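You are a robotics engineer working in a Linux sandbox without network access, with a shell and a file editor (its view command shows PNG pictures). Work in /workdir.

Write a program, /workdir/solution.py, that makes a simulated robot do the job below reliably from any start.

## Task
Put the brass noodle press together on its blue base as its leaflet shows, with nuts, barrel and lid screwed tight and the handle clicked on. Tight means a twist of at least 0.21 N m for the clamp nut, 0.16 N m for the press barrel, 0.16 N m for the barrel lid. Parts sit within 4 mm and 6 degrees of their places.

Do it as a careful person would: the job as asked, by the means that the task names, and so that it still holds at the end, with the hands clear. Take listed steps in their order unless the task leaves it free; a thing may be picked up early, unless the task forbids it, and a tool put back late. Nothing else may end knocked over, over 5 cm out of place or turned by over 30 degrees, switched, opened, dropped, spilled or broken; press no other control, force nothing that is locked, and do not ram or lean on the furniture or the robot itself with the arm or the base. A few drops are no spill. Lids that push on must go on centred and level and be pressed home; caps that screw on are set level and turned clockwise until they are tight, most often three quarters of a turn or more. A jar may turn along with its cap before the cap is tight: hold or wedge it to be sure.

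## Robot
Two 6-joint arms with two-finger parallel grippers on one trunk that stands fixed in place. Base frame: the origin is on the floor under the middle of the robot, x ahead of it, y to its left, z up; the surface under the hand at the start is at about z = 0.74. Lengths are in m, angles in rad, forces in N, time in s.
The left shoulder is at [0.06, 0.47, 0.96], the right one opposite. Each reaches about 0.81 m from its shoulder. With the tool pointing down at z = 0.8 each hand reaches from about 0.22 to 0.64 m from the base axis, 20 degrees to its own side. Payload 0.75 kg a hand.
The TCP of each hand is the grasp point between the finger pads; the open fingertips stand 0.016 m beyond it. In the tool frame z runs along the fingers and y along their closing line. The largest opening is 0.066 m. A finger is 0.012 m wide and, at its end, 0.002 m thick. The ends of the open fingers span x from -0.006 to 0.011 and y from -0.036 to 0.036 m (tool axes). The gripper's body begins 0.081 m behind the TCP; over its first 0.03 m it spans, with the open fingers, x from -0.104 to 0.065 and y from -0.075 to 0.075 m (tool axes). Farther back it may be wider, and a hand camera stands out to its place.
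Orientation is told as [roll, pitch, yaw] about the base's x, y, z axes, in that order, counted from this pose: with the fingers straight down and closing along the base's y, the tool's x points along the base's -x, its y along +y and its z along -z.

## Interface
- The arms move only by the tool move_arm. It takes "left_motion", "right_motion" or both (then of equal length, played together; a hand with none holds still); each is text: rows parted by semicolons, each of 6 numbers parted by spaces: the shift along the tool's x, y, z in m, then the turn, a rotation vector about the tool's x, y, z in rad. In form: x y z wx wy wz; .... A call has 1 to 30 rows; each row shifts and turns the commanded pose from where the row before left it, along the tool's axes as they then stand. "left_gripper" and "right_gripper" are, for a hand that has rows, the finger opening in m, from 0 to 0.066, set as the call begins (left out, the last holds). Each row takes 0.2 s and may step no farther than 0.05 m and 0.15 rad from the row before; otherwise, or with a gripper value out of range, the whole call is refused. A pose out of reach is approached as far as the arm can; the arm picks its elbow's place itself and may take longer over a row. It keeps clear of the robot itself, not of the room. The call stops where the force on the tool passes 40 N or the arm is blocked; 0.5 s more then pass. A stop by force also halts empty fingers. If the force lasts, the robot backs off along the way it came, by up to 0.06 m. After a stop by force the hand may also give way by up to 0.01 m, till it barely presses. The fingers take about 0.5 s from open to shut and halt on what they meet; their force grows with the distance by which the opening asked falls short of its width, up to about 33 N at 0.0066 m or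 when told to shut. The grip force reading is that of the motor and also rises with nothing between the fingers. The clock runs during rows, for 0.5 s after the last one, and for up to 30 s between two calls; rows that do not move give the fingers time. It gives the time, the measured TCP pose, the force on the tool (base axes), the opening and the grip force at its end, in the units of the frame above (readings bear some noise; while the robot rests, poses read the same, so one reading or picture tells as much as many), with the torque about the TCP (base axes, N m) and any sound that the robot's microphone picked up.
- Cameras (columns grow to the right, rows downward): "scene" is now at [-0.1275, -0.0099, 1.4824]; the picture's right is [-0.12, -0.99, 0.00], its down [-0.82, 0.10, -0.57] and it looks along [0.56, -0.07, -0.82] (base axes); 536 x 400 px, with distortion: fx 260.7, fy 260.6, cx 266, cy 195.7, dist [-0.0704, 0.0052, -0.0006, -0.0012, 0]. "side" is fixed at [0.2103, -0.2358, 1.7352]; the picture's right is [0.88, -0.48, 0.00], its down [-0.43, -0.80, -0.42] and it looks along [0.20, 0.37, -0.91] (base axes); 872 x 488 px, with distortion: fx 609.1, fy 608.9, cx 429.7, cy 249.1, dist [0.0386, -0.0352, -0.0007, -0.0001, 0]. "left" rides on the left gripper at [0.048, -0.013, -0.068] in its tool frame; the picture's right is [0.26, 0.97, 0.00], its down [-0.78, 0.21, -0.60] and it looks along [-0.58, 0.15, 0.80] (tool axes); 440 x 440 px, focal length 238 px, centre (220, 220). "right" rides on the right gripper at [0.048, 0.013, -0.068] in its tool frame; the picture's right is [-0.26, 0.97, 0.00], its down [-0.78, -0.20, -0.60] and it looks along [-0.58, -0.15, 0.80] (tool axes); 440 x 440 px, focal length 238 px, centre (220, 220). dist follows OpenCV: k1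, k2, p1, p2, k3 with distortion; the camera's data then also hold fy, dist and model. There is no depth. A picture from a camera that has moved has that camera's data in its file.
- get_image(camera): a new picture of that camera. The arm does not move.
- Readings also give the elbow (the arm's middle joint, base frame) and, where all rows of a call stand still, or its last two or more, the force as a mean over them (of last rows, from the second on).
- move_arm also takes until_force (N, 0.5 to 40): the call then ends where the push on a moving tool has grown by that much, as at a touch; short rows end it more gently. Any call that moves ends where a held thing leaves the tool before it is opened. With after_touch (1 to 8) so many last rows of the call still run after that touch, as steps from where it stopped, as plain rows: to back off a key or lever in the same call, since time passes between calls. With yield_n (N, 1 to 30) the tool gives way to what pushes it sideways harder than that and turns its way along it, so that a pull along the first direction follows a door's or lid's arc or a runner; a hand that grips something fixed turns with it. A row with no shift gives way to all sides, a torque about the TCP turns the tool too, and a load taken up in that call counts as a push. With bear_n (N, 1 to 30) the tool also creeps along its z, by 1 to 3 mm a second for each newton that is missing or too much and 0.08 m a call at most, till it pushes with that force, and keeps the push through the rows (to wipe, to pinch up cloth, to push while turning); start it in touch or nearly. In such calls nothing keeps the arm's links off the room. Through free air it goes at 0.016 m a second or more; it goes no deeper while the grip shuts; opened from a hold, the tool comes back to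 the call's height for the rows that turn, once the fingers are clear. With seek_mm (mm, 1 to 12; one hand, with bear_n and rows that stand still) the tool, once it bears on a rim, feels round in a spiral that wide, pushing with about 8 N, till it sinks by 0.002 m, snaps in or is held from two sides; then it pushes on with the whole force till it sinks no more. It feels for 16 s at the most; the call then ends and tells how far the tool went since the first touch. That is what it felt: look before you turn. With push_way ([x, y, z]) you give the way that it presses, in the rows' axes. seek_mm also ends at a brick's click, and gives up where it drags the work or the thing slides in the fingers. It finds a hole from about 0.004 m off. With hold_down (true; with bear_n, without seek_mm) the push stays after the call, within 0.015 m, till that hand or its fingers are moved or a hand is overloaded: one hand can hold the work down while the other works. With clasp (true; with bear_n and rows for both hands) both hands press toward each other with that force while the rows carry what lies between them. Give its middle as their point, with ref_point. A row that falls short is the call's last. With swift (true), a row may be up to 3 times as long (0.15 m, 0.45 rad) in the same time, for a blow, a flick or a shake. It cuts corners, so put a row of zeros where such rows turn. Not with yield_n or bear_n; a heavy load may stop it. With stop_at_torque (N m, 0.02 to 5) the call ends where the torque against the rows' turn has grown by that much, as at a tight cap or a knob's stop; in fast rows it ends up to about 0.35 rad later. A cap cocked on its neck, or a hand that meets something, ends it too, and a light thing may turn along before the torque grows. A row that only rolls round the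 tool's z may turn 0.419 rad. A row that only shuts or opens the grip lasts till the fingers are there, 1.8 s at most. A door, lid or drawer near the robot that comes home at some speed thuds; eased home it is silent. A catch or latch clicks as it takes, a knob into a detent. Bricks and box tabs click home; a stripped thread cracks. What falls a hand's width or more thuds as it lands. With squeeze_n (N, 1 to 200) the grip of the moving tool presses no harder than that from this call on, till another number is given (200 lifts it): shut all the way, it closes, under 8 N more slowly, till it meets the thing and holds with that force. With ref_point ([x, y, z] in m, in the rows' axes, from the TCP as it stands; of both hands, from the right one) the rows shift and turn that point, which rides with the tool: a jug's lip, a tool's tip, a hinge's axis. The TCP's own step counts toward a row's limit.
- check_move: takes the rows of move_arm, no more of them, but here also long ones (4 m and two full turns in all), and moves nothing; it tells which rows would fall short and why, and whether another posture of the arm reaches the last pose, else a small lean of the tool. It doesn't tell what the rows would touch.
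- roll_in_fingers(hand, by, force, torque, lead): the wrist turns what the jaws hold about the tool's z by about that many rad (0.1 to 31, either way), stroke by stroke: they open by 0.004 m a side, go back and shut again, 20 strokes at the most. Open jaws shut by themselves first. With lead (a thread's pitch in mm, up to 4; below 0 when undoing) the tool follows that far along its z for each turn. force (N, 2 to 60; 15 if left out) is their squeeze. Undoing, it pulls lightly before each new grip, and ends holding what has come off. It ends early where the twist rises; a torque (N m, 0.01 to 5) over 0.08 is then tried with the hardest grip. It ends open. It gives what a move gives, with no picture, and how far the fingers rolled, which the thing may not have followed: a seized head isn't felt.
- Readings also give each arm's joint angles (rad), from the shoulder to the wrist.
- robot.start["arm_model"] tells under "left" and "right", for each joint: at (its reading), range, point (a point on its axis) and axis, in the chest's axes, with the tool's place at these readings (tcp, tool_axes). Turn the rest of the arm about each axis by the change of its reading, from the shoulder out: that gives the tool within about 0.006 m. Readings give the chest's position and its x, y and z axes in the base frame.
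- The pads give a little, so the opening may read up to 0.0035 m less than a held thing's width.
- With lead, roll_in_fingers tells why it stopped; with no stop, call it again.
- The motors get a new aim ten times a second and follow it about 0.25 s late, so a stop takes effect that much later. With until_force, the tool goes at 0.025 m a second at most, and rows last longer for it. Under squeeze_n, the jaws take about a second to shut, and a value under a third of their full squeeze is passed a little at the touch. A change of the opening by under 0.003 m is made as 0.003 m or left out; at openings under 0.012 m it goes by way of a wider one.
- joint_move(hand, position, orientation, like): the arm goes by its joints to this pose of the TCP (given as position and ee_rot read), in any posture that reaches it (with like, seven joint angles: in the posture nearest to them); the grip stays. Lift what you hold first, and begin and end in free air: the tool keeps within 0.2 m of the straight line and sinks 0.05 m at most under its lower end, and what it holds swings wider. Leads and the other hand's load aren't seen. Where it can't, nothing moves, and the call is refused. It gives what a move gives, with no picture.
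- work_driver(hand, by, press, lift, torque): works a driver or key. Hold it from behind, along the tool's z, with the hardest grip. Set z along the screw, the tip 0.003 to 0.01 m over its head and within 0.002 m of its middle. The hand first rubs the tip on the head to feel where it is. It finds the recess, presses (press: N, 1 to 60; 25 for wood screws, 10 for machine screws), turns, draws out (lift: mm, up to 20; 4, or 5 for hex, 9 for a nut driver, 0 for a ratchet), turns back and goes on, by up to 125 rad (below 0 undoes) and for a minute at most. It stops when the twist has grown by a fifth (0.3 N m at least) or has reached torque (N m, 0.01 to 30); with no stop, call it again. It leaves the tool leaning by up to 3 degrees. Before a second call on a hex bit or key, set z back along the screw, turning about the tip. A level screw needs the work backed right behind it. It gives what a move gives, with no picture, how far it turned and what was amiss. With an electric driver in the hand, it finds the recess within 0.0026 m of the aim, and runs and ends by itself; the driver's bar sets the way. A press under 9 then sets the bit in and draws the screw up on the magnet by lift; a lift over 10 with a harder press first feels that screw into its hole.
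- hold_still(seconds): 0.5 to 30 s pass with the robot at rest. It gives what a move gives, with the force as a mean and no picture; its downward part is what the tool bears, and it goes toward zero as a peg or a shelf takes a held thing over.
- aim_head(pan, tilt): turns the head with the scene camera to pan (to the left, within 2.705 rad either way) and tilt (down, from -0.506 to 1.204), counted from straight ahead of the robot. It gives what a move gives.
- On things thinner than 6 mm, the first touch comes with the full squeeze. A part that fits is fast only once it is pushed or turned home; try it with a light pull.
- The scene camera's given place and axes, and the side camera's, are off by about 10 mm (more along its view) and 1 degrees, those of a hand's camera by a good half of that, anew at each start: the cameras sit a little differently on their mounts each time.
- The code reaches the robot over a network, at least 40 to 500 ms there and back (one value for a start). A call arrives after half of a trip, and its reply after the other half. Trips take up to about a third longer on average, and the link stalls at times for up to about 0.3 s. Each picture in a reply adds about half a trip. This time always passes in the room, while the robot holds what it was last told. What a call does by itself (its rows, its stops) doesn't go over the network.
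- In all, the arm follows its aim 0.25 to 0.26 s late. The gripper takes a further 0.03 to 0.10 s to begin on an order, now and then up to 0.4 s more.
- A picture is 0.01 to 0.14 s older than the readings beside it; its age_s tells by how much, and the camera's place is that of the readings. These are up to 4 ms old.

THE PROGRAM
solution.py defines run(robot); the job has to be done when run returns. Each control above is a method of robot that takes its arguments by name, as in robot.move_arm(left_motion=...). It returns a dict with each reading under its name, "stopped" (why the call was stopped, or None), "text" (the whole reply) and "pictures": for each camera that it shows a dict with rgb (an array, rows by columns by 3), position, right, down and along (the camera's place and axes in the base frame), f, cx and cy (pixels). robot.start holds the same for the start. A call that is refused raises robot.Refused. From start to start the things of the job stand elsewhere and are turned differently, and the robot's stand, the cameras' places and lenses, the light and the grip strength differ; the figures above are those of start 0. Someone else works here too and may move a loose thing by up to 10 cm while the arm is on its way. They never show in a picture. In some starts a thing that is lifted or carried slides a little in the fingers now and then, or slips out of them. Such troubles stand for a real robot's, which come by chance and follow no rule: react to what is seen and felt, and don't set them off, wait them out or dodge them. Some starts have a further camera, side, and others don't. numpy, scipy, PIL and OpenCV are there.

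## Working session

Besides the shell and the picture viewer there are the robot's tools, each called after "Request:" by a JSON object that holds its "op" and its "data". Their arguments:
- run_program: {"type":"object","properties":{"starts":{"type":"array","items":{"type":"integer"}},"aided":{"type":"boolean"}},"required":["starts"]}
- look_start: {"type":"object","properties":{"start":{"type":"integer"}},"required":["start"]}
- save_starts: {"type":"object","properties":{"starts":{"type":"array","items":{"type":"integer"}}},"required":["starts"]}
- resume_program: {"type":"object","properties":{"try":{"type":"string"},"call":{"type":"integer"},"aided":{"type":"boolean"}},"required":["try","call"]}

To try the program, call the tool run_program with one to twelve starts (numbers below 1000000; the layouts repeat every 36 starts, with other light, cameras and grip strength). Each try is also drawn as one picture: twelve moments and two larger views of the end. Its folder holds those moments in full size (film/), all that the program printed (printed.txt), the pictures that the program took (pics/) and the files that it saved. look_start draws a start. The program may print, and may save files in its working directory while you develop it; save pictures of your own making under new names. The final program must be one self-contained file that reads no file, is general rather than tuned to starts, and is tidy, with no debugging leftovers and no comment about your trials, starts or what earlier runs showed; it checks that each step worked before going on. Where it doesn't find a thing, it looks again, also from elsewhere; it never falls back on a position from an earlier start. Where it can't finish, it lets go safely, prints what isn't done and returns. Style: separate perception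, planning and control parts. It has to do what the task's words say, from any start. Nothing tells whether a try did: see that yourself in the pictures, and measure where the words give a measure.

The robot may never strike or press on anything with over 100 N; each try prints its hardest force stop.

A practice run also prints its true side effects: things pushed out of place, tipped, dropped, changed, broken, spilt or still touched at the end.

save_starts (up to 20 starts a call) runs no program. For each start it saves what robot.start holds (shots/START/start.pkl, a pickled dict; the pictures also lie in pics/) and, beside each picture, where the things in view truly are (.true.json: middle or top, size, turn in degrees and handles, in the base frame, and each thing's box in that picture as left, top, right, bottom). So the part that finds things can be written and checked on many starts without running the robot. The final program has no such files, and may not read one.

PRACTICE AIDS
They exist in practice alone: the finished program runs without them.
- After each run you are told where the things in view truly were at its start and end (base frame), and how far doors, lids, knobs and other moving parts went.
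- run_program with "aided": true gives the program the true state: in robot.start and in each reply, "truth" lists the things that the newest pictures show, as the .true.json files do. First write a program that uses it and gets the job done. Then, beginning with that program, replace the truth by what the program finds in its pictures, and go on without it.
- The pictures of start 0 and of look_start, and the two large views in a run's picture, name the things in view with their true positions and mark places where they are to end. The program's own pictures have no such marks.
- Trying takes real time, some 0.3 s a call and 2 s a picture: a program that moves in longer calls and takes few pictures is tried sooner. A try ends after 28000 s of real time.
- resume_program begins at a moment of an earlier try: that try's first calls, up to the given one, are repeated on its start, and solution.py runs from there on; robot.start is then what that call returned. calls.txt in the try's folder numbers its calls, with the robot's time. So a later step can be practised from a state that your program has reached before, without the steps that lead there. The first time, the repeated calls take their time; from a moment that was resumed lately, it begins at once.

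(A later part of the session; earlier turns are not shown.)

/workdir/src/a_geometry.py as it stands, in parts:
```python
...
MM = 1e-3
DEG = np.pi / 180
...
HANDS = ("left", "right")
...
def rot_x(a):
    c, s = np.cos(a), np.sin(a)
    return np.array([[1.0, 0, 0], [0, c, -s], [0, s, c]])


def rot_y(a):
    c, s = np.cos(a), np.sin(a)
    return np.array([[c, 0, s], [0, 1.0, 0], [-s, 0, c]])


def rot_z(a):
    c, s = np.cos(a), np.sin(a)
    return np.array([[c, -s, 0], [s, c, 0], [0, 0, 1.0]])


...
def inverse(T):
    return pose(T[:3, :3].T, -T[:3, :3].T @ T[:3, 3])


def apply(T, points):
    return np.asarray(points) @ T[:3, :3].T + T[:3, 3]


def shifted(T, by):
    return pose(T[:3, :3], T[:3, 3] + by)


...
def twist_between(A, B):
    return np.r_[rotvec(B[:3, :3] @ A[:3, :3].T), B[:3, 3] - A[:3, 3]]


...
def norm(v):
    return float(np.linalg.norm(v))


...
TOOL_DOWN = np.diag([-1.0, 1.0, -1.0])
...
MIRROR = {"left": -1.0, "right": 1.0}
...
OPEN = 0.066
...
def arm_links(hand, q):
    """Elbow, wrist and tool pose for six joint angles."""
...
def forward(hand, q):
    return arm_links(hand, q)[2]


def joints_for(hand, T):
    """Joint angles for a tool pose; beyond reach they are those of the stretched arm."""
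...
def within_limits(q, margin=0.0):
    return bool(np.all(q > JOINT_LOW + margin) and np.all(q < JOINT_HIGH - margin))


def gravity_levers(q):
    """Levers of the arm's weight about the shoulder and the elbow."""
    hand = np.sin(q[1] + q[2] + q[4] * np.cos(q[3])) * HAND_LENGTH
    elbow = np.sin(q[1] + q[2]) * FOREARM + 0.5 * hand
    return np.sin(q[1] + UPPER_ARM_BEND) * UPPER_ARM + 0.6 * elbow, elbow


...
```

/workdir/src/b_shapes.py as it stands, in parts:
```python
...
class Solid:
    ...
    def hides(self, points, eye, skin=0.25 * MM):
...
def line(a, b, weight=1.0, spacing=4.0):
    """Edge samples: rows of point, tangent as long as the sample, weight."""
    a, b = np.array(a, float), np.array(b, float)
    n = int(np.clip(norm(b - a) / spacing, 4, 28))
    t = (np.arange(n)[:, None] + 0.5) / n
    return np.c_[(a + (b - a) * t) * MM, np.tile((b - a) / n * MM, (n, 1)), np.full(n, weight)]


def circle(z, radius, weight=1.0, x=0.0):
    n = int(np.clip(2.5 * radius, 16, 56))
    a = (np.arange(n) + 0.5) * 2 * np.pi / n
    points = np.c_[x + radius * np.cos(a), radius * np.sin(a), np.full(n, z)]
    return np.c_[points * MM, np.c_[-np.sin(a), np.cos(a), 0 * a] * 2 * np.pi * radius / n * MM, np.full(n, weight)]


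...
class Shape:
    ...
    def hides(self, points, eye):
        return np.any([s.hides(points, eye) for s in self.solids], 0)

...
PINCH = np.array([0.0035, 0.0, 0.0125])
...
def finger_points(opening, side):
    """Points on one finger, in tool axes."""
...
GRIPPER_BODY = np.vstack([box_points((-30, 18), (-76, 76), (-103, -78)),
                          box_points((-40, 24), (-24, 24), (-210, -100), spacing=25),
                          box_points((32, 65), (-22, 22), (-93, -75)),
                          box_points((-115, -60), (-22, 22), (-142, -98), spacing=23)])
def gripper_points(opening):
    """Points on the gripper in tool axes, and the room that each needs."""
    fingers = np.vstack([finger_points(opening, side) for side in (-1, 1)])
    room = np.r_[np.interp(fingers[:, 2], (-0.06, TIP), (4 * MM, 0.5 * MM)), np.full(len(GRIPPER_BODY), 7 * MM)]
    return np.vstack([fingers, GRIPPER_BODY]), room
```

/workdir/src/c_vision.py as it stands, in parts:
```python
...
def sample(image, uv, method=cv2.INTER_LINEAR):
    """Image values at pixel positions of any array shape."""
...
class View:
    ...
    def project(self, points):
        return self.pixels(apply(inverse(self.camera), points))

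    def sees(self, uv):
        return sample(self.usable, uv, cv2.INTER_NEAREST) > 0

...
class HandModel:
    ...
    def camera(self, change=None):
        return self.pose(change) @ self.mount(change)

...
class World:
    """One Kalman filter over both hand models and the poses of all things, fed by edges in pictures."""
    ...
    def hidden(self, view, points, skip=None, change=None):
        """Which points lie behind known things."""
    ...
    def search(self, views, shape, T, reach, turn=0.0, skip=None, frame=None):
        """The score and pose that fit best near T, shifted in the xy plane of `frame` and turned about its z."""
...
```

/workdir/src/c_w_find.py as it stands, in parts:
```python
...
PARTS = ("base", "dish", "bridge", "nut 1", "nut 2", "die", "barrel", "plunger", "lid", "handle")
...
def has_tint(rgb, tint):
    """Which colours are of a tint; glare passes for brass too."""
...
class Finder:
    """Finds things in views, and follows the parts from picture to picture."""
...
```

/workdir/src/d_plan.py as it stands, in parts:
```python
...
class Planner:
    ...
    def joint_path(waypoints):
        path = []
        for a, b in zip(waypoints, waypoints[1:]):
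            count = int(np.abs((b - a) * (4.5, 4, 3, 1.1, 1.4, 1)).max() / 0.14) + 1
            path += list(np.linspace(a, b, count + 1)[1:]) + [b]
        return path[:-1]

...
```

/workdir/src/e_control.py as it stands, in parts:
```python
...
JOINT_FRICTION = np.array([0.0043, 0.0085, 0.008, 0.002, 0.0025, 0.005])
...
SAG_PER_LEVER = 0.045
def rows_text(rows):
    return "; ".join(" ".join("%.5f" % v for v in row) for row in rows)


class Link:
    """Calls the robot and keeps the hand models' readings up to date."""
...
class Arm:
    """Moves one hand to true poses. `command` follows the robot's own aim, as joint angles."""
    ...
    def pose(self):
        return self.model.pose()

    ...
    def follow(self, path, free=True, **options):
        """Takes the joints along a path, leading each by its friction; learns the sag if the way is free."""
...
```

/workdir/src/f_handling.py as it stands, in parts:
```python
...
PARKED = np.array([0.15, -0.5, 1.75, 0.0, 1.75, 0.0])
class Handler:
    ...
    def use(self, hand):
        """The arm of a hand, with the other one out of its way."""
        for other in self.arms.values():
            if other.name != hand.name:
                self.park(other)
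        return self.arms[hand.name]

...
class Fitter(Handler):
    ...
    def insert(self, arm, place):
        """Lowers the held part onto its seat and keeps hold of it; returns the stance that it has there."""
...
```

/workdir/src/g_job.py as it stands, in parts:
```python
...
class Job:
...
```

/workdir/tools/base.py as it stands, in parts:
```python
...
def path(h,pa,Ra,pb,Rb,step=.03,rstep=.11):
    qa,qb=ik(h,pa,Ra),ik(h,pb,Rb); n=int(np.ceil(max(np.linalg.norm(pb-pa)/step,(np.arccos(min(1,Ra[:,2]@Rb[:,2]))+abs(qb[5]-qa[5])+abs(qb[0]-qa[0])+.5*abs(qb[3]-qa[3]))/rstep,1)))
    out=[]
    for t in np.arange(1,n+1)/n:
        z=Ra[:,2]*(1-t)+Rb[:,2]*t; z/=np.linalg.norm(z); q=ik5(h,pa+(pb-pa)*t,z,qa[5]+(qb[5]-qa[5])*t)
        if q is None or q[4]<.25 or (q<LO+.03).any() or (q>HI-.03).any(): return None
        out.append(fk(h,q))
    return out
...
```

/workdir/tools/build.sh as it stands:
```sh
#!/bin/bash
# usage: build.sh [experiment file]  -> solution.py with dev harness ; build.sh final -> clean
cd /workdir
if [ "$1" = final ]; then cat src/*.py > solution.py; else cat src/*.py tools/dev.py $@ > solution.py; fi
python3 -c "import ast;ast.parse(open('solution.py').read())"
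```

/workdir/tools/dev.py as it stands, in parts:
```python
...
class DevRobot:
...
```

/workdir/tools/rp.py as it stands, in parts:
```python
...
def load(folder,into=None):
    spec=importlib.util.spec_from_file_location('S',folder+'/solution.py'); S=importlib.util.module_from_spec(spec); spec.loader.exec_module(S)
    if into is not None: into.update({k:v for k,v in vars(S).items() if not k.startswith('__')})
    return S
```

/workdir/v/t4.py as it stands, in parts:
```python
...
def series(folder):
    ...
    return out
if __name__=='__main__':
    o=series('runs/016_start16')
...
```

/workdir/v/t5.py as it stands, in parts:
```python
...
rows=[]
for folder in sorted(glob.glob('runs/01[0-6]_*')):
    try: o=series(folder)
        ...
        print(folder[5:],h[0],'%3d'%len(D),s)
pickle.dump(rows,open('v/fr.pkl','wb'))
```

```bash
cd /workdir && cat > v/t6.py <<'EOF'
import pickle,numpy as np
np.set_printoptions(precision=2,suppress=True,linewidth=200)
rows=pickle.load(open('v/fr.pkl','rb'))
for j in range(6):
    R=np.array([r[3:] for r in rows if r[2]==j]); sg,lev,y,v=R[:,:4].T; q=R[:,4:]
    v=np.minimum(v,0.05)
    for names,X in (('1 sg',np.c_[0*sg+1,sg]),('1 sg sg*v lev sg*lev',np.c_[0*sg+1,sg,sg*v,lev,sg*lev]),('+1/sin',np.c_[0*sg+1,sg,sg*v,lev,sg*lev,1/np.sin(q[:,2]-.197),sg/np.sin(q[:,2]-.197)])):
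        c=np.linalg.lstsq(X,y,rcond=None)[0]; print(j,len(y),names,c*1e3,'res %.1f'%(np.std(y-X@c)*1e3))
import matplotlib; matplotlib.use('Agg'); import matplotlib.pyplot as plt
f,ax=plt.subplots(2,3,figsize=(15,8))
for k,j in enumerate((1,2)):
    R=np.array([r[3:] for r in rows if r[2]==j]); sg,lev,y,v=R[:,:4].T; q=R[:,4:]
    for a,x in zip(ax[k],(lev,np.minimum(v,.05),q[:,2])): a.scatter(x,y*1e3,c=sg,cmap='coolwarm',s=8); a.grid()
plt.savefig('v/m.png',dpi=80)
EOF
python3 v/t6.py
```

```text
0 448 1 sg [-0.32  5.41] res 3.3
0 448 1 sg sg*v lev sg*lev [ -0.38   5.71 -19.2    0.     0.  ] res 3.3
0 448 +1/sin [ -1.23   6.15 -24.43   0.     0.     0.69  -0.29] res 3.3
1 506 1 sg [-0.52 11.99] res 6.7
1 506 1 sg sg*v lev sg*lev [ -2.21  -2.61 185.91  -1.07  34.29] res 5.6
1 506 +1/sin [ -4.11  -1.61 161.64 -11.17  25.78   4.38   2.05] res 5.5
2 544 1 sg [-3.47 10.28] res 9.2
2 544 1 sg sg*v lev sg*lev [ 10.18  -0.65 167.76 -45.05  22.52] res 8.8
2 544 +1/sin [ -1.54  16.75 126.58  53.83 -22.95 -14.1   -2.54] res 7.7
3 155 1 sg [0.39 3.16] res 6.4
3 155 1 sg sg*v lev sg*lev [  0.53   0.66 189.56   0.     0.  ] res 5.9
3 155 +1/sin [  5.21   0.14 222.29   0.     0.    -3.3    0.32] res 5.7
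4 536 1 sg [1.48 2.27] res 6.9
4 536 1 sg sg*v lev sg*lev [  1.37  -0.38 140.9    0.     0.  ] res 6.5
4 536 +1/sin [-7.75 -3.27 70.03 -0.    0.    7.17  3.32] res 5.8
5 528 1 sg [0.41 7.58] res 4.4
5 528 1 sg sg*v lev sg*lev [-0.02  3.86 93.89  0.    0.  ] res 4.2
5 528 +1/sin [ 1.11  6.1  94.08 -0.    0.   -0.89 -1.8 ] res 4.1Traceback (most recent call last):
  File "/workdir/v/t6.py", line 9, in <module>
    import matplotlib; matplotlib.use('Agg'); import matplotlib.pyplot as plt
    ^^^^^^^^^^^^^^^^^
ModuleNotFoundError: No module named 'matplotlib'
```

```bash
cd /workdir && cat > v/t7.py <<'EOF'
import sys; sys.path.insert(0,'v'); from t4 import *
import glob
from scipy.optimize import least_squares
data=[]
for folder in sorted(glob.glob('runs/01[0-6]_*')):
    o=series(folder)
    for h in HANDS:
        D=[]
        for d in o[h]:
            if d['stop']: break
            T=forward(h,d['q']); d['lev']=np.array(gravity_levers(d['q']))
            d['J']=np.array([forward(h,d['q']+e)[:3,3]-T[:3,3] for e in np.eye(6)*1e-4]).T/1e-4
            moved=np.abs(d['qs']-d['qs'][0]).max()>1e-4
            gripped=d['w']<0.033 or 0.039<d['w']<0.0432 or 0.0445<d['w']<0.0455 or 0.054<d['w']<0.059
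            d['ok']=moved and T[2,3]>0.775 and abs(d['F'][2])<7 and not gripped and len(d['qs'])<31
            D.append(d)
        data.append(D)
print(sum(d['ok'] for D in data for d in D))
def errors(p,small=False):
    f0,f1,gain,trail=p[:6],p[6:8],p[8],p[9]; E=[]; 
    for D in data:
        bias=np.zeros(6)
        for d in D:
            if not d['ok']: continue
            f=f0.copy(); f[1:3]+=f1*d['lev']; off=bias.copy(); off[1:3]-=SAG_PER_LEVER*d['lev']
            q=d['q0'].copy(); prev=q
            for c in d['qs'][1:]: prev=q; q=np.clip(q,c-off-f,c-off+f)
            q=q-trail*np.clip(q-prev,-.05,.05)
            e=d['q']-q
            slack=d['qs'][-1]-off-d['q']; mv=np.abs(d['q']-d['q0'])>0.002
            sliding=np.abs(q-prev)>1e-6
            innov=np.where(mv&sliding,-e,slack-np.clip(slack,-f,f))
            bias=bias+gain*innov
            if not small or np.abs(d['qs'][-1]-d['qs'][0]).max()<0.12: E.append(d['J']@e)
    return np.array(E)*1e3
def rep(n,p):
    print(n,np.round(p*np.r_[[1e3]*8,1,1],2),'all',np.sqrt((errors(p)**2).mean(0)).round(2),'small',np.sqrt((errors(p,True)**2).mean(0)).round(2),np.percentile(np.abs(errors(p,True)[:,2]),[50,90,99]).round(1))
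p=np.r_[JOINT_FRICTION,0,0,1,0]; rep('now',p)
for g in (0,.3,.6): p[8]=g; rep('gain',p)
p0=np.r_[.005,.002,.005,.0025,.002,.006,.025,.015,.5,.1]
r=least_squares(lambda p:errors(p).ravel(),p0,x_scale=np.r_[[.002]*6,.01,.01,.2,.1],diff_step=.05,loss='soft_l1',f_scale=2,max_nfev=15); rep('fit',r.x)
p=r.x.copy(); p[9]=0; rep('no trail',p)
EOF
time python3 v/t7.py
```

```text
661
now [4.3 8.5 8.  2.  2.5 5.  0.  0.  1.  0. ] all [1.51 1.4  2.75] small [1.28 1.14 3.  ] [1.3 5.4 9.1]
gain [4.3 8.5 8.  2.  2.5 5.  0.  0.  0.  0. ] all [1.31 1.56 3.37] small [1.57 1.98 4.47] [ 2.4  7.3 13.3]
gain [4.3 8.5 8.  2.  2.5 5.  0.  0.  0.3 0. ] all [1.28 1.23 2.7 ] small [1.4  1.21 3.09] [1.4 5.2 8.8]
gain [4.3 8.5 8.  2.  2.5 5.  0.  0.  0.6 0. ] all [1.36 1.25 2.61] small [1.37 1.15 2.93] [1.2 5.5 8.4]
fit [ 4.47  1.71  3.15  1.95  1.97 -7.27 24.74 17.88  0.49  0.03] all [1.29 1.23 2.29] small [1.37 1.12 2.43] [0.9 4.  8. ]
no trail [ 4.47  1.71  3.15  1.95  1.97 -7.27 24.74 17.88  0.49  0.  ] all [1.3  1.24 2.33] small [1.38 1.15 2.52] [1.  4.4 8.3]
real	0m6.721s
user	0m6.271s
sys	0m0.208s
```

```bash
cd /workdir && cat > exp/body.py <<'EOF'
def run(robot):
    import re
    world = World(robot.start, PARTS); link = Link(robot, world); rng = np.random.default_rng(int(robot.start['left_position'][0] * 1e4)); out = []
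    arms = {h: Arm(h, link) for h in HANDS}
    for a in arms.values(): a.follow(Planner.joint_path([a.joints, PARKED]))
    while len(out) < 700:
        h = HANDS[len(out) % 3 > 0]; m = MIRROR[h]; arm = arms[h]
        R = rot_z(rng.uniform(-np.pi, np.pi)) @ rot_y(rng.uniform(0, 1) * 60 * DEG) @ rot_z(rng.uniform(-np.pi, np.pi)) @ TOOL_DOWN
        p = np.array([0.42, m * rng.uniform(-0.6, 0.25), 0.75 + 0.3 * rng.uniform() ** 2])
        Ts = [pose(R, p - (d, 0, 0)) for d in np.arange(0, 0.30, 0.0135)]
        qs = [joints_for(h, T) for T in Ts]
        ok = [within_limits(q, 0.05) for q in qs]
        if sum(ok) < 6: continue
        a = ok.index(True); b = a
        while b + 1 < len(ok) and ok[b + 1] and np.abs(qs[b + 1] - qs[b]).max() < 0.4: b += 1
        if b - a < 5: continue
        path = [forward(h, q) for q in np.linspace(arm.command, qs[a], 7)[1:-1]] + Ts[a:b + 1]
        at = forward(h, arm.command); rows = []
        for T in path:
            d = twist_between(at, T); rows.append(np.r_[d[3:] @ at[:3, :3], d[:3] @ at[:3, :3]]); at = T
        try: r = robot.check_move(**{h + '_motion': rows_text(rows)})
        except robot.Refused as e: print('refused', e); continue
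        out.append((h, path, r['text']))
        if len(out) < 4: print(r)
    _pickle.dump(out, open('body.pkl', 'wb'))
EOF
tools/build.sh exp/body.py
```

```text
(no output)
```

Request:
{"op": "run_program", "data": {"starts": [16,3]}}

```text
start 16: the program ran to its end; ended at 85 s after 702 calls; force stops 0; side effects: none; picture: runs/017_start16/film.png
truly, at the start (base frame, m): press base middle [0.429, -0.028, 0.794], turned -89.0 degrees; enamel dish middle [0.44, 0.196, 0.755], turned 177.0 degrees; press bridge middle [0.256, 0.218, 0.748], turned 80.0 degrees; pierced die middle [0.389, -0.309, 0.748], turned 113.0 degrees; plunger middle [0.454, -0.233, 0.803], turned 97.0 degrees; clamp nut middle [0.316, 0.009, 0.747], turned -30.0 degrees; clamp nut middle [0.226, -0.252, 0.747], turned -72.0 degrees; press barrel middle [0.306, -0.076, 0.767], turned 88.0 degrees; barrel lid middle [0.561, -0.235, 0.749], turned 109.0 degrees; cross handle middle [0.295, -0.227, 0.754], turned -107.0 degrees; pot stand middle [0.435, -0.48, 0.811], turned -90.0 degrees; flame spreader middle [0.275, -0.415, 0.754], turned -90.0 degrees; filler cap middle [0.275, -0.5, 0.748], turned 90.0 degrees; press leaflet middle [0.631, 0.044, 0.873], turned -93.0 degrees; wick knob middle [0.275, -0.575, 0.749], turned 90.0 degrees
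truly, at the end (base frame, m): press base middle [0.429, -0.028, 0.794], turned -89.0 degrees; enamel dish middle [0.44, 0.196, 0.755], turned 177.0 degrees; press bridge middle [0.256, 0.218, 0.748], turned 80.0 degrees; pierced die middle [0.389, -0.309, 0.748], turned 113.0 degrees; plunger middle [0.454, -0.233, 0.803], turned 97.0 degrees; clamp nut middle [0.316, 0.009, 0.747], turned -30.0 degrees; clamp nut middle [0.226, -0.252, 0.747], turned -72.0 degrees; press barrel middle [0.306, -0.076, 0.767], turned 88.0 degrees; barrel lid middle [0.561, -0.235, 0.749], turned 109.0 degrees; cross handle middle [0.295, -0.227, 0.754], turned -107.0 degrees; pot stand middle [0.435, -0.48, 0.811], turned -90.0 degrees; flame spreader middle [0.275, -0.415, 0.754], turned -90.0 degrees; filler cap middle [0.275, -0.5, 0.748], turned 90.0 degrees; wick knob middle [0.275, -0.575, 0.749], turned 90.0 degrees
{'stopped': None, 'text': "left hand would fall short: row 28 (row 28: the arm would meet the robot's body; short by 0.011 m and 0.0 rad; no clear posture reaches the last pose from here)", 'left hand would fall short': "row 28 (row 28: the arm would meet the robot's body; short by 0.011 m and 0.0 rad; no clear posture reaches the last pose from here)", 'pictures': {}}
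{'stopped': None, 'text': "right hand would fall short: row 18, 19, 20, 21, 22, 23, 24, 25 (row 18: the arm would meet the robot's body; short by 0.003 m and 0.0 rad; no clear posture reaches the last pose from here)", 'right hand would fall short': "row 18, 19, 20, 21, 22, 23, 24, 25 (row 18: the arm would meet the robot's body; short by 0.003 m and 0.0 rad; no clear posture reaches the last pose from here)", 'pictures': {}}
{'stopped': None, 'text': 'every row is in reach', 'every row is in reach': '', 'pictures': {}}

start 3: the program ran to its end; ended at 70 s after 702 calls; force stops 0; side effects: none; picture: runs/017_start3/film.png
truly, at the start (base frame, m): press base middle [0.459, -0.093, 0.794], turned -87.0 degrees; enamel dish middle [0.546, 0.109, 0.755], turned 1.0 degrees; press bridge middle [0.357, 0.153, 0.748], turned -68.0 degrees; pierced die middle [0.58, -0.096, 0.748], turned -49.0 degrees; plunger middle [0.372, -0.298, 0.803], turned 16.0 degrees; clamp nut middle [0.332, -0.028, 0.747], turned 130.0 degrees; clamp nut middle [0.291, -0.116, 0.747], turned 33.0 degrees; press barrel middle [0.501, -0.288, 0.767], turned -15.0 degrees; barrel lid middle [0.607, -0.3, 0.749], turned 73.0 degrees; cross handle middle [0.309, -0.213, 0.754], turned -142.0 degrees; pot stand middle [0.485, -0.48, 0.811], turned -90.0 degrees; flame spreader middle [0.325, -0.415, 0.754], turned -90.0 degrees; filler cap middle [0.325, -0.5, 0.748], turned 90.0 degrees; wick knob middle [0.325, -0.575, 0.749], turned 90.0 degrees
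truly, at the end (base frame, m): press base middle [0.459, -0.093, 0.794], turned -87.0 degrees; enamel dish middle [0.546, 0.109, 0.755], turned 1.0 degrees; press bridge middle [0.357, 0.153, 0.748], turned -68.0 degrees; pierced die middle [0.58, -0.096, 0.748], turned -49.0 degrees; plunger middle [0.372, -0.298, 0.803], turned 16.0 degrees; clamp nut middle [0.332, -0.028, 0.747], turned 130.0 degrees; clamp nut middle [0.291, -0.116, 0.747], turned 33.0 degrees; press barrel middle [0.501, -0.288, 0.767], turned -15.0 degrees; barrel lid middle [0.607, -0.3, 0.749], turned 73.0 degrees; cross handle middle [0.309, -0.213, 0.754], turned -142.0 degrees; pot stand middle [0.485, -0.48, 0.811], turned -90.0 degrees; flame spreader middle [0.325, -0.415, 0.754], turned -90.0 degrees; filler cap middle [0.325, -0.5, 0.748], turned 90.0 degrees; wick knob middle [0.325, -0.575, 0.749], turned 90.0 degrees
{'stopped': None, 'text': 'every row is in reach', 'every row is in reach': '', 'pictures': {}}
{'stopped': None, 'text': 'every row is in reach', 'every row is in reach': '', 'pictures': {}}
{'stopped': None, 'text': "right hand would fall short: row 16, 17, 18, 19, 20, 21, 22, 23, 24, 25, 26, 27, 28 (row 16: the arm would meet the robot's body; short by 0.004 m and 0.0 rad; no clear posture reaches the last pose from here)", 'right hand would fall short': "row 16, 17, 18, 19, 20, 21, 22, 23, 24, 25, 26, 27, 28 (row 16: the arm would meet the robot's body; short by 0.004 m and 0.0 rad; no clear posture reaches the last pose from here)", 'pictures': {}}
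```

```bash
cd /workdir && cat > v/b1.py <<'EOF'
import sys; sys.path.insert(0,'tools'); from rp import *
S=load('runs/017_start16',globals())
import pickle,re,collections
def samples():
    B=[];OK=[];why=collections.Counter()
    for run in ('017_start16','017_start3'):
        for h,path,text in pickle.load(open('runs/%s/body.pkl'%run,'rb')):
            m=re.search(r'\(row (\d+): (.*?); short by ([\d.]+) m and ([\d.]+) rad',text)
            if not m: OK.append((h,path[-1])); continue
            k=int(m[1])-1; why[m[2]]+=1
            if 'body' in m[2] and k>5:
                T=shifted(path[k],(float(m[3]),0,0)); B.append((h,T,float(m[3]),float(m[4]),run))
    return B,OK,why
if __name__=='__main__':
    B,OK,why=samples(); print(why,len(B),len(OK))
    pts,_=gripper_points(OPEN)
    im=np.full((900,1500,3),255,np.uint8)
    for h,T,d,a,run in B:
        P=apply(T,pts); q=joints_for(h,T); el,wr,_=arm_links(h,q)
        m=MIRROR[h]; c=(255,0,0) if h=='left' else (0,0,255)
        for k,p in enumerate((P[P[:,0].argmin()],T[:3,3],wr)):
            cv2.circle(im,(int(k*500+p[0]*1200+20),int(500-(p[2]-.74)*1200)),2,c,-1)
            cv2.circle(im,(int(k*500+p[0]*1200+20),int(620-m*p[1]*450)),2,c,-1)
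    for k in range(3):
        for x in np.arange(0,.4,.05): cv2.line(im,(int(k*500+x*1200+20),0),(int(k*500+x*1200+20),900),(200,200,200)); cv2.putText(im,'%.2f'%x,(int(k*500+x*1200+20),12),0,.35,(0,0,0))
    for z in np.arange(.7,1.15,.05): cv2.putText(im,'%.2f'%z,(0,int(500-(z-.74)*1200)),0,.35,(0,0,0))
    for y in np.arange(-.6,.25,.1): cv2.putText(im,'%.1f'%y,(0,int(620-y*450)),0,.35,(0,128,0))
    cv2.imwrite('v/m.png',im)
EOF
python3 v/b1.py
```

```text
Counter({"the arm would meet the robot's body": 906}) 886 494
```

View /workdir/v/m.png

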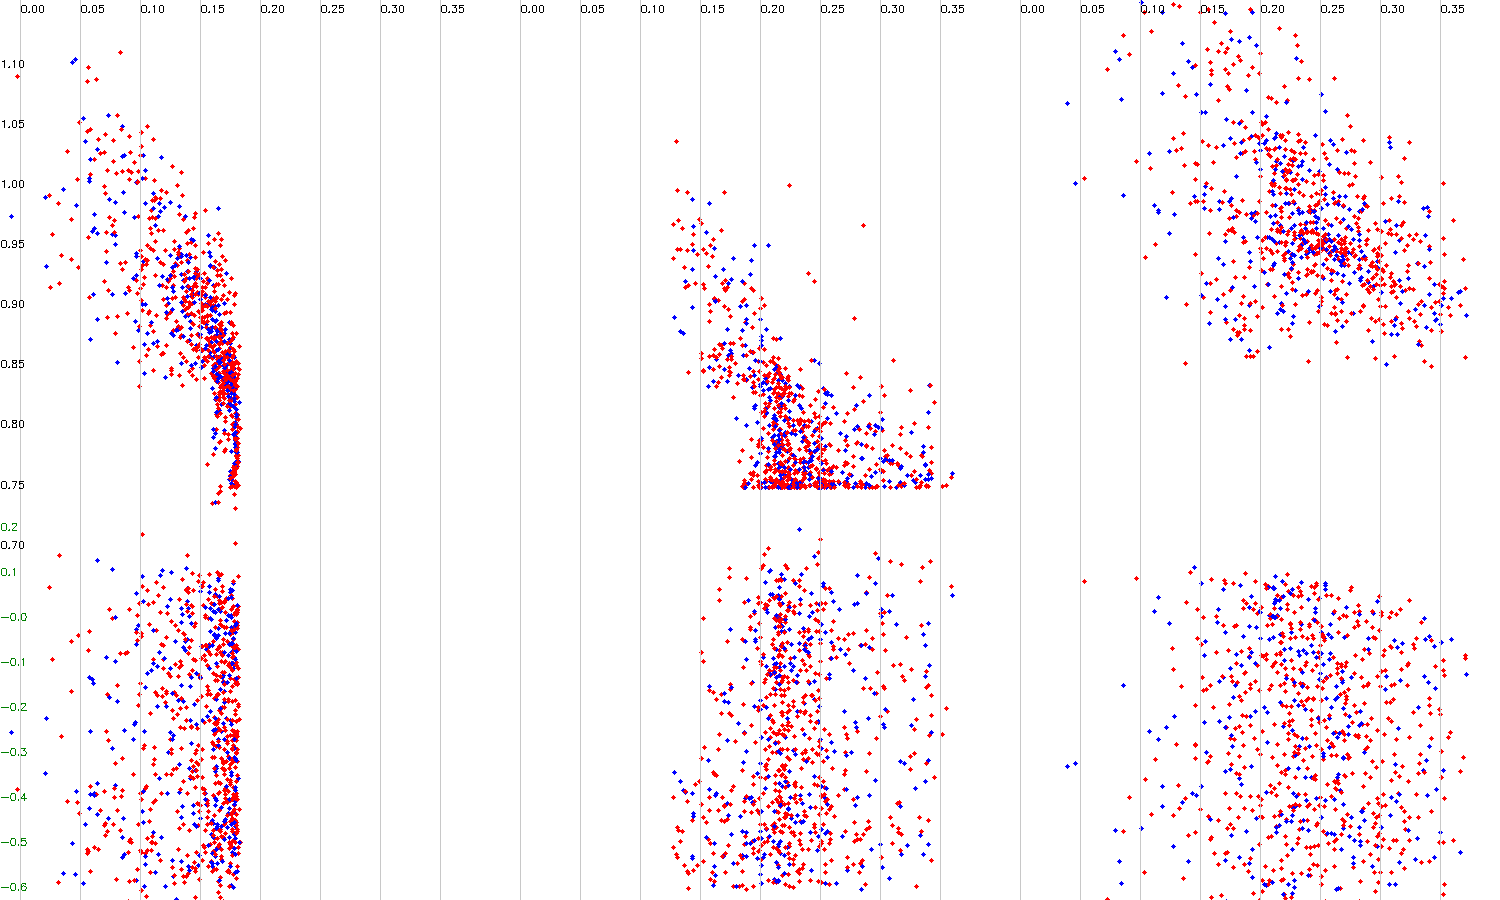

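```bash
cd /workdir && cat > v/b2.py <<'EOF'
import sys; sys.path.insert(0,'v'); from b1 import *
from scipy.optimize import least_squares
B,OK,_=samples()
fingers=np.vstack([finger_points(OPEN,s) for s in (-1,1)]); pts=np.vstack([fingers,GRIPPER_BODY])
P=np.array([apply(T,pts) for h,T,*_ in B]); low=np.array([T[2,3]<0.86 for h,T,*_ in B])
def dist(P,x0,z0):
    g=np.stack([P[...,0]-x0,P[...,2]-z0]); return np.linalg.norm(np.maximum(g,0),axis=0)+np.minimum(g.max(0),0)
for m in (0,.01,.02,.03):
    r=least_squares(lambda p:dist(P[low],*p).min(1)-m,[.16,.84],loss='soft_l1',f_scale=.003); e=(dist(P[low],*r.x).min(1)-m)*1e3
    print(m,r.x,np.percentile(e,[0,1,10,50,90,99,100]).round(1))
r=least_squares(lambda p:dist(P[low],*p).min(1)-.02,[.16,.84],loss='soft_l1',f_scale=.003)
D=dist(P,*r.x)-.02; e=D.min(1)*1e3; k=D.argmin(1)
import collections
grp=collections.defaultdict(list)
for i in range(len(B)):
    if e[i]<25: grp[tuple((pts[k[i]]*1e3).round())].append(e[i])
for key,v in sorted(grp.items(),key=lambda kv:(kv[0][2],kv[0][0])):
    if len(v)>4: print(np.array(key),len(v),np.percentile(v,[0,50,100]).round(1))
print('others')
for i in np.argsort(-e):
    if e[i]>6:
        h,T,d,a,run=B[i]; el,wr,_=arm_links(h,joints_for(h,T)); M=np.array([1,MIRROR[h],1])
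        print(h[0],'e%.0f'%e[i],'tcp',(T[:3,3]*M).round(2),'wr',(wr*M).round(2),'el',(el*M).round(2),'q',joints_for(h,T).round(1)) if i%2==0 else 0
EOF
python3 v/b2.py
```

```text
0 [0.1781 0.8397] [-71.9 -19.6  -7.2   0.2   3.9  23.6  48.9]
0.01 [0.1687 0.8313] [-72.5 -21.1  -8.    0.2   3.9  24.1  47.4]
0.02 [0.1592 0.8254] [-72.9 -22.6  -8.4   0.4   4.3  24.4  45.9]
0.03 [0.1496 0.8202] [-73.4 -23.   -9.7   0.2   4.7  24.3  46.7]
[-115.  -22. -142.] 18 [-72.9 -15.2  -2.1]
[-115.   22. -142.] 22 [-24.6 -13.   -2.7]
[-115.   22. -120.] 5 [-2.6 -1.8 -1.6]
[-115.  -22. -120.] 6 [-2.6 -1.7 -0.2]
[ -30.   76. -103.] 11 [-27.7  -5.1   0.5]
[ -30.  -76. -103.] 7 [-8.8 -4.7 -3.7]
[  18.   76. -103.] 10 [-5.7 -2.5  0.1]
[  18.  -76. -103.] 13 [-5.9 -3.6  9. ]
[-115.   22.  -98.] 21 [-13.6  -5.8  20.1]
[-115.  -22.  -98.] 20 [-36.1  -5.7  15.8]
[-115.    0.  -98.] 7 [-4.9 -4.  14.6]
[ 65.  22. -93.] 9 [-16.9  -6.3  -3.5]
[ 65. -22. -93.] 8 [-18.6  -9.8  -3.5]
[ 18. -76. -90.] 5 [-1.4 -1.1  1.6]
[-30.  76. -78.] 25 [-8.7 -2.  13.8]
[-30. -76. -78.] 24 [-17.1  -3.4   2.9]
[ 18.  76. -78.] 20 [-3.6 -0.6  3.8]
[ 18. -76. -78.] 25 [-3.5  0.3  4.5]
[ 65.  22. -75.] 18 [-14.1  -4.8   4. ]
[ 65. -22. -75.] 24 [-24.9  -5.3   4.8]
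[ 65.   7. -75.] 6 [-2.5 -1.1  5.7]
[-28. -62. -62.] 9 [-3.7 -0.2  2.6]
[-28.  62. -62.] 6 [-1.5 -0.6  1.2]
[-26.  60. -51.] 11 [-10.9   1.4   8.4]
[-26. -60. -51.] 11 [-0.3  2.2  8.3]
[ 22. -60. -51.] 18 [0.8 3.8 7.4]
[ 22.  60. -51.] 12 [0.  5.3 7.9]
[-22.  57. -40.] 6 [ 1.8  4.3 23.7]
[-22. -57. -40.] 10 [-10.8   2.1  15.8]
[ 20. -57. -40.] 9 [-42.6   4.8   8.1]
[ 20.  57. -40.] 6 [3.  4.6 6.2]
[-18. -54. -29.] 6 [-0.9  2.5  4.2]
[-18.  54. -29.] 8 [ 2.2  4.  13. ]
[ 18. -54. -29.] 7 [1.5 2.8 4.9]
[-14. -50. -19.] 13 [-0.4  2.2  4. ]
[ 16.  50. -19.] 10 [0.1 2.3 7.3]
[ 16. -50. -19.] 6 [0.1 1.7 7.4]
[-11.  47. -10.] 7 [-1.   1.6  3.3]
[ 14.  47. -10.] 7 [-0.9  2.2  2.7]
[ 14. -47. -10.] 7 [ 1.1  1.7 20.7]
[ -8. -43.  -2.] 7 [0.8 2.6 3. ]
[-8. 43. -2.] 5 [0.9 2.7 3.9]
[13. 43. -2.] 5 [1.6 2.5 9.1]
[ 13. -43.  -2.] 5 [-1.8  0.9 22.7]
[ -5. -41.   5.] 8 [0.5 2.1 3.9]
[10. 38. 11.] 6 [1.  2.2 7.5]
[-1. 36. 16.] 36 [-6.3  1.2 23.4]
[ -1. -36.  16.] 34 [-18.8   0.6  20. ]
[-1. 33. 16.] 6 [-9.5 -3.3  2. ]
[ -1. -33.  16.] 14 [-7.3  1.7 24.1]
[  9. -36.  16.] 42 [-31.4   1.2  21.7]
[ 9. 36. 16.] 56 [-18.4   1.1  21.5]
[  9. -33.  16.] 14 [-13.8   2.7  14.7]
[ 9. 33. 16.] 7 [-5.8  1.6  3.4]
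others
r e163 tcp [ 0.13 -0.52  1.04] wr [ 0.18 -0.39  1.18] el [-0.06 -0.55  1.23] q [ 0.6 -0.7  2.4 -0.5  2.1  0.1]
r e130 tcp [ 0.14 -0.56  1.  ] wr [ 0.13 -0.44  1.15] el [-0.14 -0.57  1.17] q [ 0.5 -1.   2.6 -0.6  1.8  2. ]
r e120 tcp [ 0.13 -0.46  1.  ] wr [ 0.1  -0.35  1.17] el [-0.   -0.63  1.21] q [ 1.2 -0.8  2.5 -0.3  1.9 -2. ]
r e120 tcp [ 0.17 -0.45  1.  ] wr [ 0.1  -0.56  1.15] el [-0.02 -0.3   1.2 ] q [-1.1 -0.9  2.6  0.6  1.8  0.1]
r e104 tcp [ 0.29 -0.48  0.97] wr [ 0.14 -0.4   1.08] el [-0.05 -0.58  1.23] q [ 0.8 -0.7  2.8 -1.2  1.1 -2.3]
r e103 tcp [ 0.15 -0.41  0.97] wr [ 0.16 -0.52  1.14] el [-0.1  -0.39  1.21] q [-0.4 -0.8  2.6  0.5  1.6 -1.8]
r e95 tcp [ 0.15 -0.36  0.97] wr [ 0.09 -0.47  1.13] el [-0.21 -0.46  1.1 ] q [-0.  -1.3  2.8  0.6  1.3 -1.9]
l e92 tcp [ 0.15 -0.48  0.96] wr [ 0.1  -0.46  1.15] el [-0.19 -0.51  1.13] q [ 0.2 -1.2  2.7 -0.1  1.4 -0.9]
r e88 tcp [ 0.15 -0.44  0.95] wr [ 0.16 -0.44  1.15] el [-0.12 -0.53  1.2 ] q [ 0.3 -0.9  2.6 -0.   1.4 -2. ]
r e87 tcp [ 0.16 -0.52  0.96] wr [ 0.11 -0.43  1.13] el [-0.13 -0.61  1.15] q [ 0.6 -1.1  2.7 -0.5  1.6  1.2]
r e86 tcp [ 0.14 -0.4   0.95] wr [ 0.15 -0.42  1.15] el [-0.11 -0.56  1.2 ] q [ 0.5 -0.9  2.6  0.1  1.4  1.7]
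l e81 tcp [ 0.18 -0.54  0.94] wr [ 0.21 -0.38  1.06] el [ 0.01 -0.5   1.26] q [ 0.5 -0.4  2.7 -0.7  1.6  2.2]
r e75 tcp [ 0.15 -0.45  0.95] wr [ 0.23 -0.41  1.13] el [-0.03 -0.5   1.25] q [ 0.3 -0.5  2.5 -0.1  1.6 -1.3]
l e74 tcp [ 0.2  -0.49  0.95] wr [ 0.08 -0.47  1.11] el [-0.22 -0.51  1.09] q [ 0.1 -1.3  2.8 -0.2  1.1  2.1]
r e68 tcp [ 0.15 -0.55  0.94] wr [ 0.18 -0.44  1.11] el [-0.09 -0.51  1.23] q [ 0.2 -0.7  2.7 -0.5  1.5  0.2]
l e67 tcp [ 0.19 -0.4   0.94] wr [ 0.13 -0.5   1.1 ] el [-0.13 -0.38  1.18] q [-0.4 -1.   2.8  0.7  1.3  0.7]
l e63 tcp [ 0.17 -0.43  0.92] wr [ 0.2  -0.44  1.12] el [-0.08 -0.5   1.23] q [ 0.2 -0.7  2.6  0.1  1.3  2.3]
r e60 tcp [ 0.13 -0.39  0.94] wr [ 0.2 -0.5  1.1] el [-0.06 -0.45  1.24] q [-0.2 -0.6  2.7  0.5  1.6  2.1]
l e59 tcp [ 0.14 -0.38  0.92] wr [ 0.14 -0.41  1.12] el [-0.08 -0.59  1.2 ] q [ 0.7 -0.9  2.7  0.1  1.2  2.1]
r e57 tcp [ 0.18 -0.53  0.91] wr [ 0.2  -0.4   1.05] el [ 0.01 -0.5   1.26] q [ 0.5 -0.4  2.7 -0.6  1.3 -1.3]
l e52 tcp [ 0.17 -0.53  0.93] wr [ 0.15 -0.68  1.06] el [ 0.06 -0.48  1.27] q [-1.1 -0.2  2.5  0.4  1.6 -0.6]
r e49 tcp [ 0.17 -0.41  0.92] wr [ 0.17 -0.45  1.11] el [-0.11 -0.51  1.21] q [ 0.2 -0.8  2.7  0.2  1.2 -2.7]
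r e47 tcp [ 0.17 -0.52  0.92] wr [ 0.16 -0.62  1.1 ] el [ 0.02 -0.41  1.26] q [-1.  -0.5  2.6  0.3  1.4 -0.6]
r e47 tcp [ 0.19 -0.4   0.91] wr [ 0.18 -0.39  1.11] el [-0.04 -0.54  1.24] q [ 0.6 -0.6  2.6 -0.1  1.1  1.1]
r e45 tcp [ 0.19 -0.43  0.92] wr [ 0.16 -0.49  1.1 ] el [-0.12 -0.44  1.21] q [-0.2 -0.8  2.8  0.4  1.1  0.5]
r e44 tcp [ 0.16 -0.42  0.91] wr [ 0.24 -0.41  1.09] el [ 0.01 -0.49  1.26] q [ 0.3 -0.4  2.6  0.1  1.4 -0.2]
r e44 tcp [ 0.17 -0.41  0.9 ] wr [ 0.19 -0.42  1.1 ] el [-0.06 -0.51  1.24] q [ 0.3 -0.6  2.7  0.1  1.2  2.6]
r e42 tcp [ 0.17 -0.56  0.91] wr [ 0.28 -0.46  1.05] el [ 0.07 -0.47  1.27] q [ 0.  -0.2  2.5 -0.5  1.5  0.1]
r e42 tcp [ 0.2 -0.4  0.9] wr [ 0.23 -0.39  1.09] el [ 0.01 -0.49  1.26] q [ 0.4 -0.4  2.6  0.   1.2  1.1]
r e40 tcp [ 0.17 -0.44  0.92] wr [ 0.32 -0.49  1.04] el [ 0.12 -0.47  1.26] q [-0.1  0.   2.4  0.2  1.6  2.7]
l e38 tcp [ 0.19 -0.5   0.89] wr [ 0.18 -0.37  1.04] el [ 0.03 -0.49  1.26] q [ 0.7 -0.3  2.7 -0.6  1.3 -1.5]
r e37 tcp [ 0.16 -0.58  0.91] wr [ 0.21 -0.48  1.08] el [-0.04 -0.46  1.25] q [-0.1 -0.5  2.7 -0.6  1.2  2.6]
r e35 tcp [ 0.16 -0.42  0.9 ] wr [ 0.17 -0.39  1.1 ] el [-0.04 -0.55  1.24] q [ 0.6 -0.6  2.7 -0.1  1.3 -2.6]
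r e34 tcp [ 0.2  -0.45  0.9 ] wr [ 0.16 -0.48  1.09] el [-0.12 -0.45  1.21] q [-0.1 -0.8  2.8  0.2  1.   0.8]
l e33 tcp [ 0.19 -0.47  0.89] wr [ 0.16 -0.44  1.09] el [-0.1  -0.51  1.22] q [ 0.3 -0.8  2.8 -0.2  1.  -2.3]
r e32 tcp [ 0.15 -0.28  0.92] wr [ 0.21 -0.44  1.03] el [ 0.03 -0.48  1.26] q [ 0.2 -0.3  2.8  1.1  1.2  2.4]
r e30 tcp [ 0.2  -0.51  0.87] wr [ 0.21 -0.66  1.  ] el [ 0.11 -0.53  1.26] q [-0.9  0.1  2.5  0.4  1.3 -1.8]
r e29 tcp [ 0.28 -0.45  0.82] wr [ 0.25 -0.59  0.96] el [ 0.17 -0.54  1.24] q [-0.6  0.2  2.6  1.   1.   2.3]
r e29 tcp [ 0.28 -0.48  0.79] wr [ 0.27 -0.46  0.99] el [ 0.14 -0.46  1.26] q [ 0.1  0.1  2.6 -0.3  0.4 -2.6]
r e28 tcp [ 0.28 -0.49  0.79] wr [ 0.26 -0.49  0.99] el [ 0.13 -0.48  1.26] q [-0.1  0.   2.6  0.1  0.4  2.5]
r e27 tcp [ 0.25 -0.42  0.75] wr [ 0.3  -0.48  0.94] el [ 0.21 -0.47  1.23] q [-0.   0.3  2.5  0.5  0.6  2.8]
r e27 tcp [ 0.19 -0.49  0.88] wr [ 0.35 -0.5   1.  ] el [ 0.17 -0.48  1.24] q [-0.1  0.2  2.3 -0.1  1.6 -1.6]
r e25 tcp [ 0.2  -0.45  0.9 ] wr [ 0.16 -0.31  1.04] el [ 0.06 -0.48  1.27] q [ 1.  -0.2  2.7 -0.6  1.4  0.9]
l e24 tcp [ 0.17 -0.41  0.88] wr [ 0.25 -0.4   1.06] el [ 0.05 -0.48  1.27] q [ 0.3 -0.2  2.6  0.1  1.3  2.5]
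l e23 tcp [ 0.21 -0.47  0.88] wr [ 0.19 -0.47  1.08] el [-0.07 -0.47  1.24] q [-0.  -0.6  2.7  0.   0.9  2.2]
r e23 tcp [ 0.23 -0.47  0.85] wr [ 0.2  -0.44  1.04] el [-0.   -0.48  1.26] q [ 0.2 -0.4  2.8 -0.3  0.7  1.2]
r e21 tcp [ 0.17 -0.5   0.9 ] wr [ 0.32 -0.55  1.02] el [ 0.14 -0.49  1.25] q [-0.3  0.1  2.4  0.   1.6  2.4]
r e21 tcp [ 0.22 -0.5   0.82] wr [ 0.22 -0.48  1.02] el [ 0.06 -0.47  1.27] q [-0.1 -0.2  2.8 -0.2  0.6  0.3]
l e20 tcp [ 0.13 -0.34  0.89] wr [ 0.04 -0.33  1.07] el [ 0.07 -0.56  1.25] q [ 1.7 -0.5  2.7 -0.5  1.1 -0.2]
l e20 tcp [ 0.19 -0.4   0.87] wr [ 0.15 -0.37  1.06] el [-0.01 -0.54  1.25] q [ 0.8 -0.5  2.8 -0.3  0.9 -1.9]
l e18 tcp [ 0.13 -0.36  0.88] wr [ 0.12 -0.37  1.08] el [-0.01 -0.59  1.23] q [ 1.  -0.7  2.8 -0.   1.   0.4]
l e17 tcp [ 0.19 -0.4   0.85] wr [ 0.34 -0.39  0.98] el [ 0.18 -0.43  1.24] q [ 0.3  0.2  2.3  0.2  1.4 -1.2]
r e16 tcp [ 0.24 -0.44  0.79] wr [ 0.26 -0.42  0.99] el [ 0.13 -0.45  1.26] q [ 0.2  0.   2.6 -0.1  0.6  2.9]
r e15 tcp [ 0.21 -0.51  0.86] wr [ 0.27 -0.44  1.04] el [ 0.07 -0.47  1.27] q [ 0.1 -0.2  2.6 -0.3  1.1  1.4]
l e15 tcp [ 0.3  -0.55  0.81] wr [ 0.26 -0.47  0.99] el [ 0.13 -0.47  1.26] q [-0.   0.   2.7 -1.2  0.4 -1.7]
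r e13 tcp [ 0.21 -0.46  0.86] wr [ 0.32 -0.39  1.01] el [ 0.15 -0.44  1.25] q [ 0.3  0.1  2.4 -0.2  1.3 -0.8]
r e12 tcp [ 0.32 -0.48  0.75] wr [ 0.19 -0.42  0.89] el [ 0.26 -0.39  1.18] q [ 0.4  0.6  2.8 -2.5  1.   2.4]
l e11 tcp [ 0.25 -0.39  0.75] wr [ 0.28 -0.42  0.95] el [ 0.2  -0.44  1.23] q [0.2 0.3 2.6 0.4 0.5 2.4]
r e10 tcp [ 0.24 -0.3   0.79] wr [ 0.29 -0.43  0.93] el [ 0.22 -0.44  1.22] q [0.2 0.4 2.5 1.1 0.9 2.1]
r e10 tcp [ 0.18 -0.56  0.87] wr [ 0.29 -0.54  1.04] el [ 0.1  -0.48  1.26] q [-0.3 -0.1  2.5 -0.3  1.2  2.7]
r e9 tcp [ 0.32 -0.1   0.78] wr [ 0.16 -0.14  0.9 ] el [ 0.12 -0.26  1.17] q [ 1.3  0.6  2.1 -1.8  0.8 -1.9]
l e9 tcp [ 0.23 -0.43  0.84] wr [ 0.22 -0.46  1.03] el [ 0.02 -0.47  1.26] q [ 0.1 -0.3  2.8  0.2  0.6 -1.6]
r e8 tcp [ 0.25 -0.51  0.78] wr [ 0.24 -0.5   0.98] el [ 0.13 -0.48  1.26] q [-0.2  0.   2.7 -0.1  0.3  1.6]
r e8 tcp [ 0.23 -0.52  0.77] wr [ 0.26 -0.5   0.97] el [ 0.15 -0.48  1.25] q [-0.1  0.1  2.7 -0.3  0.5  0.8]
r e8 tcp [ 0.24 -0.06  0.79] wr [ 0.25 -0.01  0.99] el [ 0.15 -0.24  1.14] q [ 1.2  0.7  1.4 -0.   1.3  0.5]
r e8 tcp [ 0.21 -0.41  0.79] wr [ 0.23 -0.42  0.99] el [ 0.11 -0.46  1.26] q [ 0.3 -0.   2.7  0.2  0.5  0.2]
l e7 tcp [ 0.21 -0.43  0.85] wr [ 0.21 -0.46  1.05] el [ 0.01 -0.47  1.26] q [ 0.1 -0.4  2.7  0.3  0.8  0.4]
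r e7 tcp [ 0.23 -0.45  0.83] wr [ 0.22 -0.34  1.  ] el [ 0.11 -0.43  1.26] q [ 0.7  0.   2.6 -0.6  1.   2.9]
r e7 tcp [ 0.21 -0.4   0.8 ] wr [ 0.27 -0.25  0.92] el [ 0.19 -0.33  1.2 ] q [ 0.8  0.5  2.3 -0.3  1.3  0.8]
r e7 tcp [ 0.18 -0.38  0.86] wr [ 0.32 -0.43  0.99] el [ 0.17 -0.45  1.25] q [ 0.2  0.2  2.4  0.4  1.4 -1.6]
l e6 tcp [ 0.21 -0.48  0.83] wr [ 0.23 -0.61  0.98] el [ 0.13 -0.53  1.25] q [-0.7  0.1  2.6  0.5  1.  -1. ]
l e6 tcp [0.23 0.2  0.83] wr [0.15 0.12 0.99] el [ 0.1  -0.18  1.04] q [ 1.4  1.1  0.6 -0.5  0.9  1.9]
l e6 tcp [ 0.25 -0.51  0.8 ] wr [ 0.23 -0.58  0.99] el [ 0.12 -0.51  1.26] q [-0.6  0.   2.7  0.6  0.6 -2.7]
r e6 tcp [ 0.23 -0.37  0.76] wr [ 0.27 -0.38  0.96] el [ 0.17 -0.42  1.24] q [ 0.4  0.2  2.6  0.3  0.5 -0.6]
r e6 tcp [ 0.23 -0.26  0.77] wr [ 0.28 -0.26  0.97] el [ 0.17 -0.36  1.22] q [ 0.8  0.3  2.3  0.3  0.8 -0.3]
```

```bash
cd /workdir && cat > v/t8.py <<'EOF'
import sys; sys.path.insert(0,'tools'); from rp import *
folder=sys.argv[1]; S=load(folder,globals())
r=DevRobot(None,folder); job=Job(r)
g0=Finder._guess_in_hand
def g(self,view,thing):
    frame = view.hand.pose() @ pose(rot_x(np.pi / 2), PINCH)
    near, _ = self.world.search([view], thing.shape, thing.pose(), 1.5 * MM, 2 * DEG, thing, frame)
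    far, T = self.world.search([view], thing.shape, thing.pose(), 14 * MM, 20 * DEG, thing, frame)
    d=twist_between(thing.local,inverse(view.hand.pose())@T)
    print('%s%d %.2f/%.2f(%.0f,%.0f)'%(thing.kind[:3],r.n,near,far,norm(d[3:])/MM,norm(d[:3])/DEG),end='; ')
    return g0(self,view,thing)
Finder._guess_in_hand=g
t0=Finder.tints
a0=Finder.is_absent
def a(self,view,thing):
    out=a0(self,view,thing)
    if out:
        T=thing.pose(); shape=thing.shape
        points = apply(T, shape.patch[~shape.hides(shape.patch, apply(inverse(T), view.camera[:3, 3]))])
        uv = view.project(points[~self.world.hidden(view, points, thing)]); c=sample(view.rgb, uv[view.sees(uv)])
        print('\nABSENT',r.n,thing.name,len(c),np.median(c,0),'wood %.2f'%has_tint(c,'wood').mean())
    return out
Finder.is_absent=a
try: job.run()
except Exception as e: print(e)
EOF
(python3 v/t8.py runs/016_start16 | grep -v Once > v/o1.txt &  python3 v/t8.py runs/016_start21| grep -v Once > v/o2.txt; python3 v/t8.py runs/016_start20| grep -v Once > v/o3.txt; wait); cat v/o1.txt v/o2.txt v/o3.txt | cut -c1-1200
```

```text
bar432 0.74/0.73(0,0); bar434 0.73/0.72(0,0); bar437 0.74/0.73(0,0); bar439 0.70/0.69(0,0); bar442 0.74/0.73(0,0); bar444 0.71/0.70(0,0); bar448 0.10/0.23(17,15); 
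ABSENT 448 barrel 86 [137.5 109.   83. ] wood 0.66

ABSENT 448 barrel 86 [137.5 109.   83. ] wood 0.66
bar466 0.66/0.67(2,2); bar469 0.72/0.71(2,2); bar473 0.77/0.76(1,0); 
ABSENT 484 base 19 [170. 172. 185.] wood 0.00
Given up, since the blue base is not to be seen. Not done: barrel, plunger, lid, handle.
dis42 0.65/0.68(17,20); dis44 0.58/0.70(12,2); dis47 0.72/0.70(9,15); bri65 0.66/0.65(1,0); 
ABSENT 65 base 27 [171. 177. 196.] wood 0.00
Given up, since the fingers came down on something at the bridge. Not done: bridge, nut 1, nut 2, die, barrel, plunger, lid, handle.
dis57 0.61/0.64(5,12); dis60 0.59/0.62(9,15); dis63 0.56/0.61(10,17); bri81 0.68/0.67(1,0); bri84 0.64/0.63(1,0); bri86 0.63/0.63(0,0); nut109 0.66/0.64(0,0); nut111 0.54/0.52(3,3); 
ABSENT 111 base 17 [201. 199. 203.] wood 0.00
matmul: Input operand 0 does not have enough dimensions (has 0, gufunc core with signature (n?,k),(k,m?)->(n?,m?) requires 1)
```

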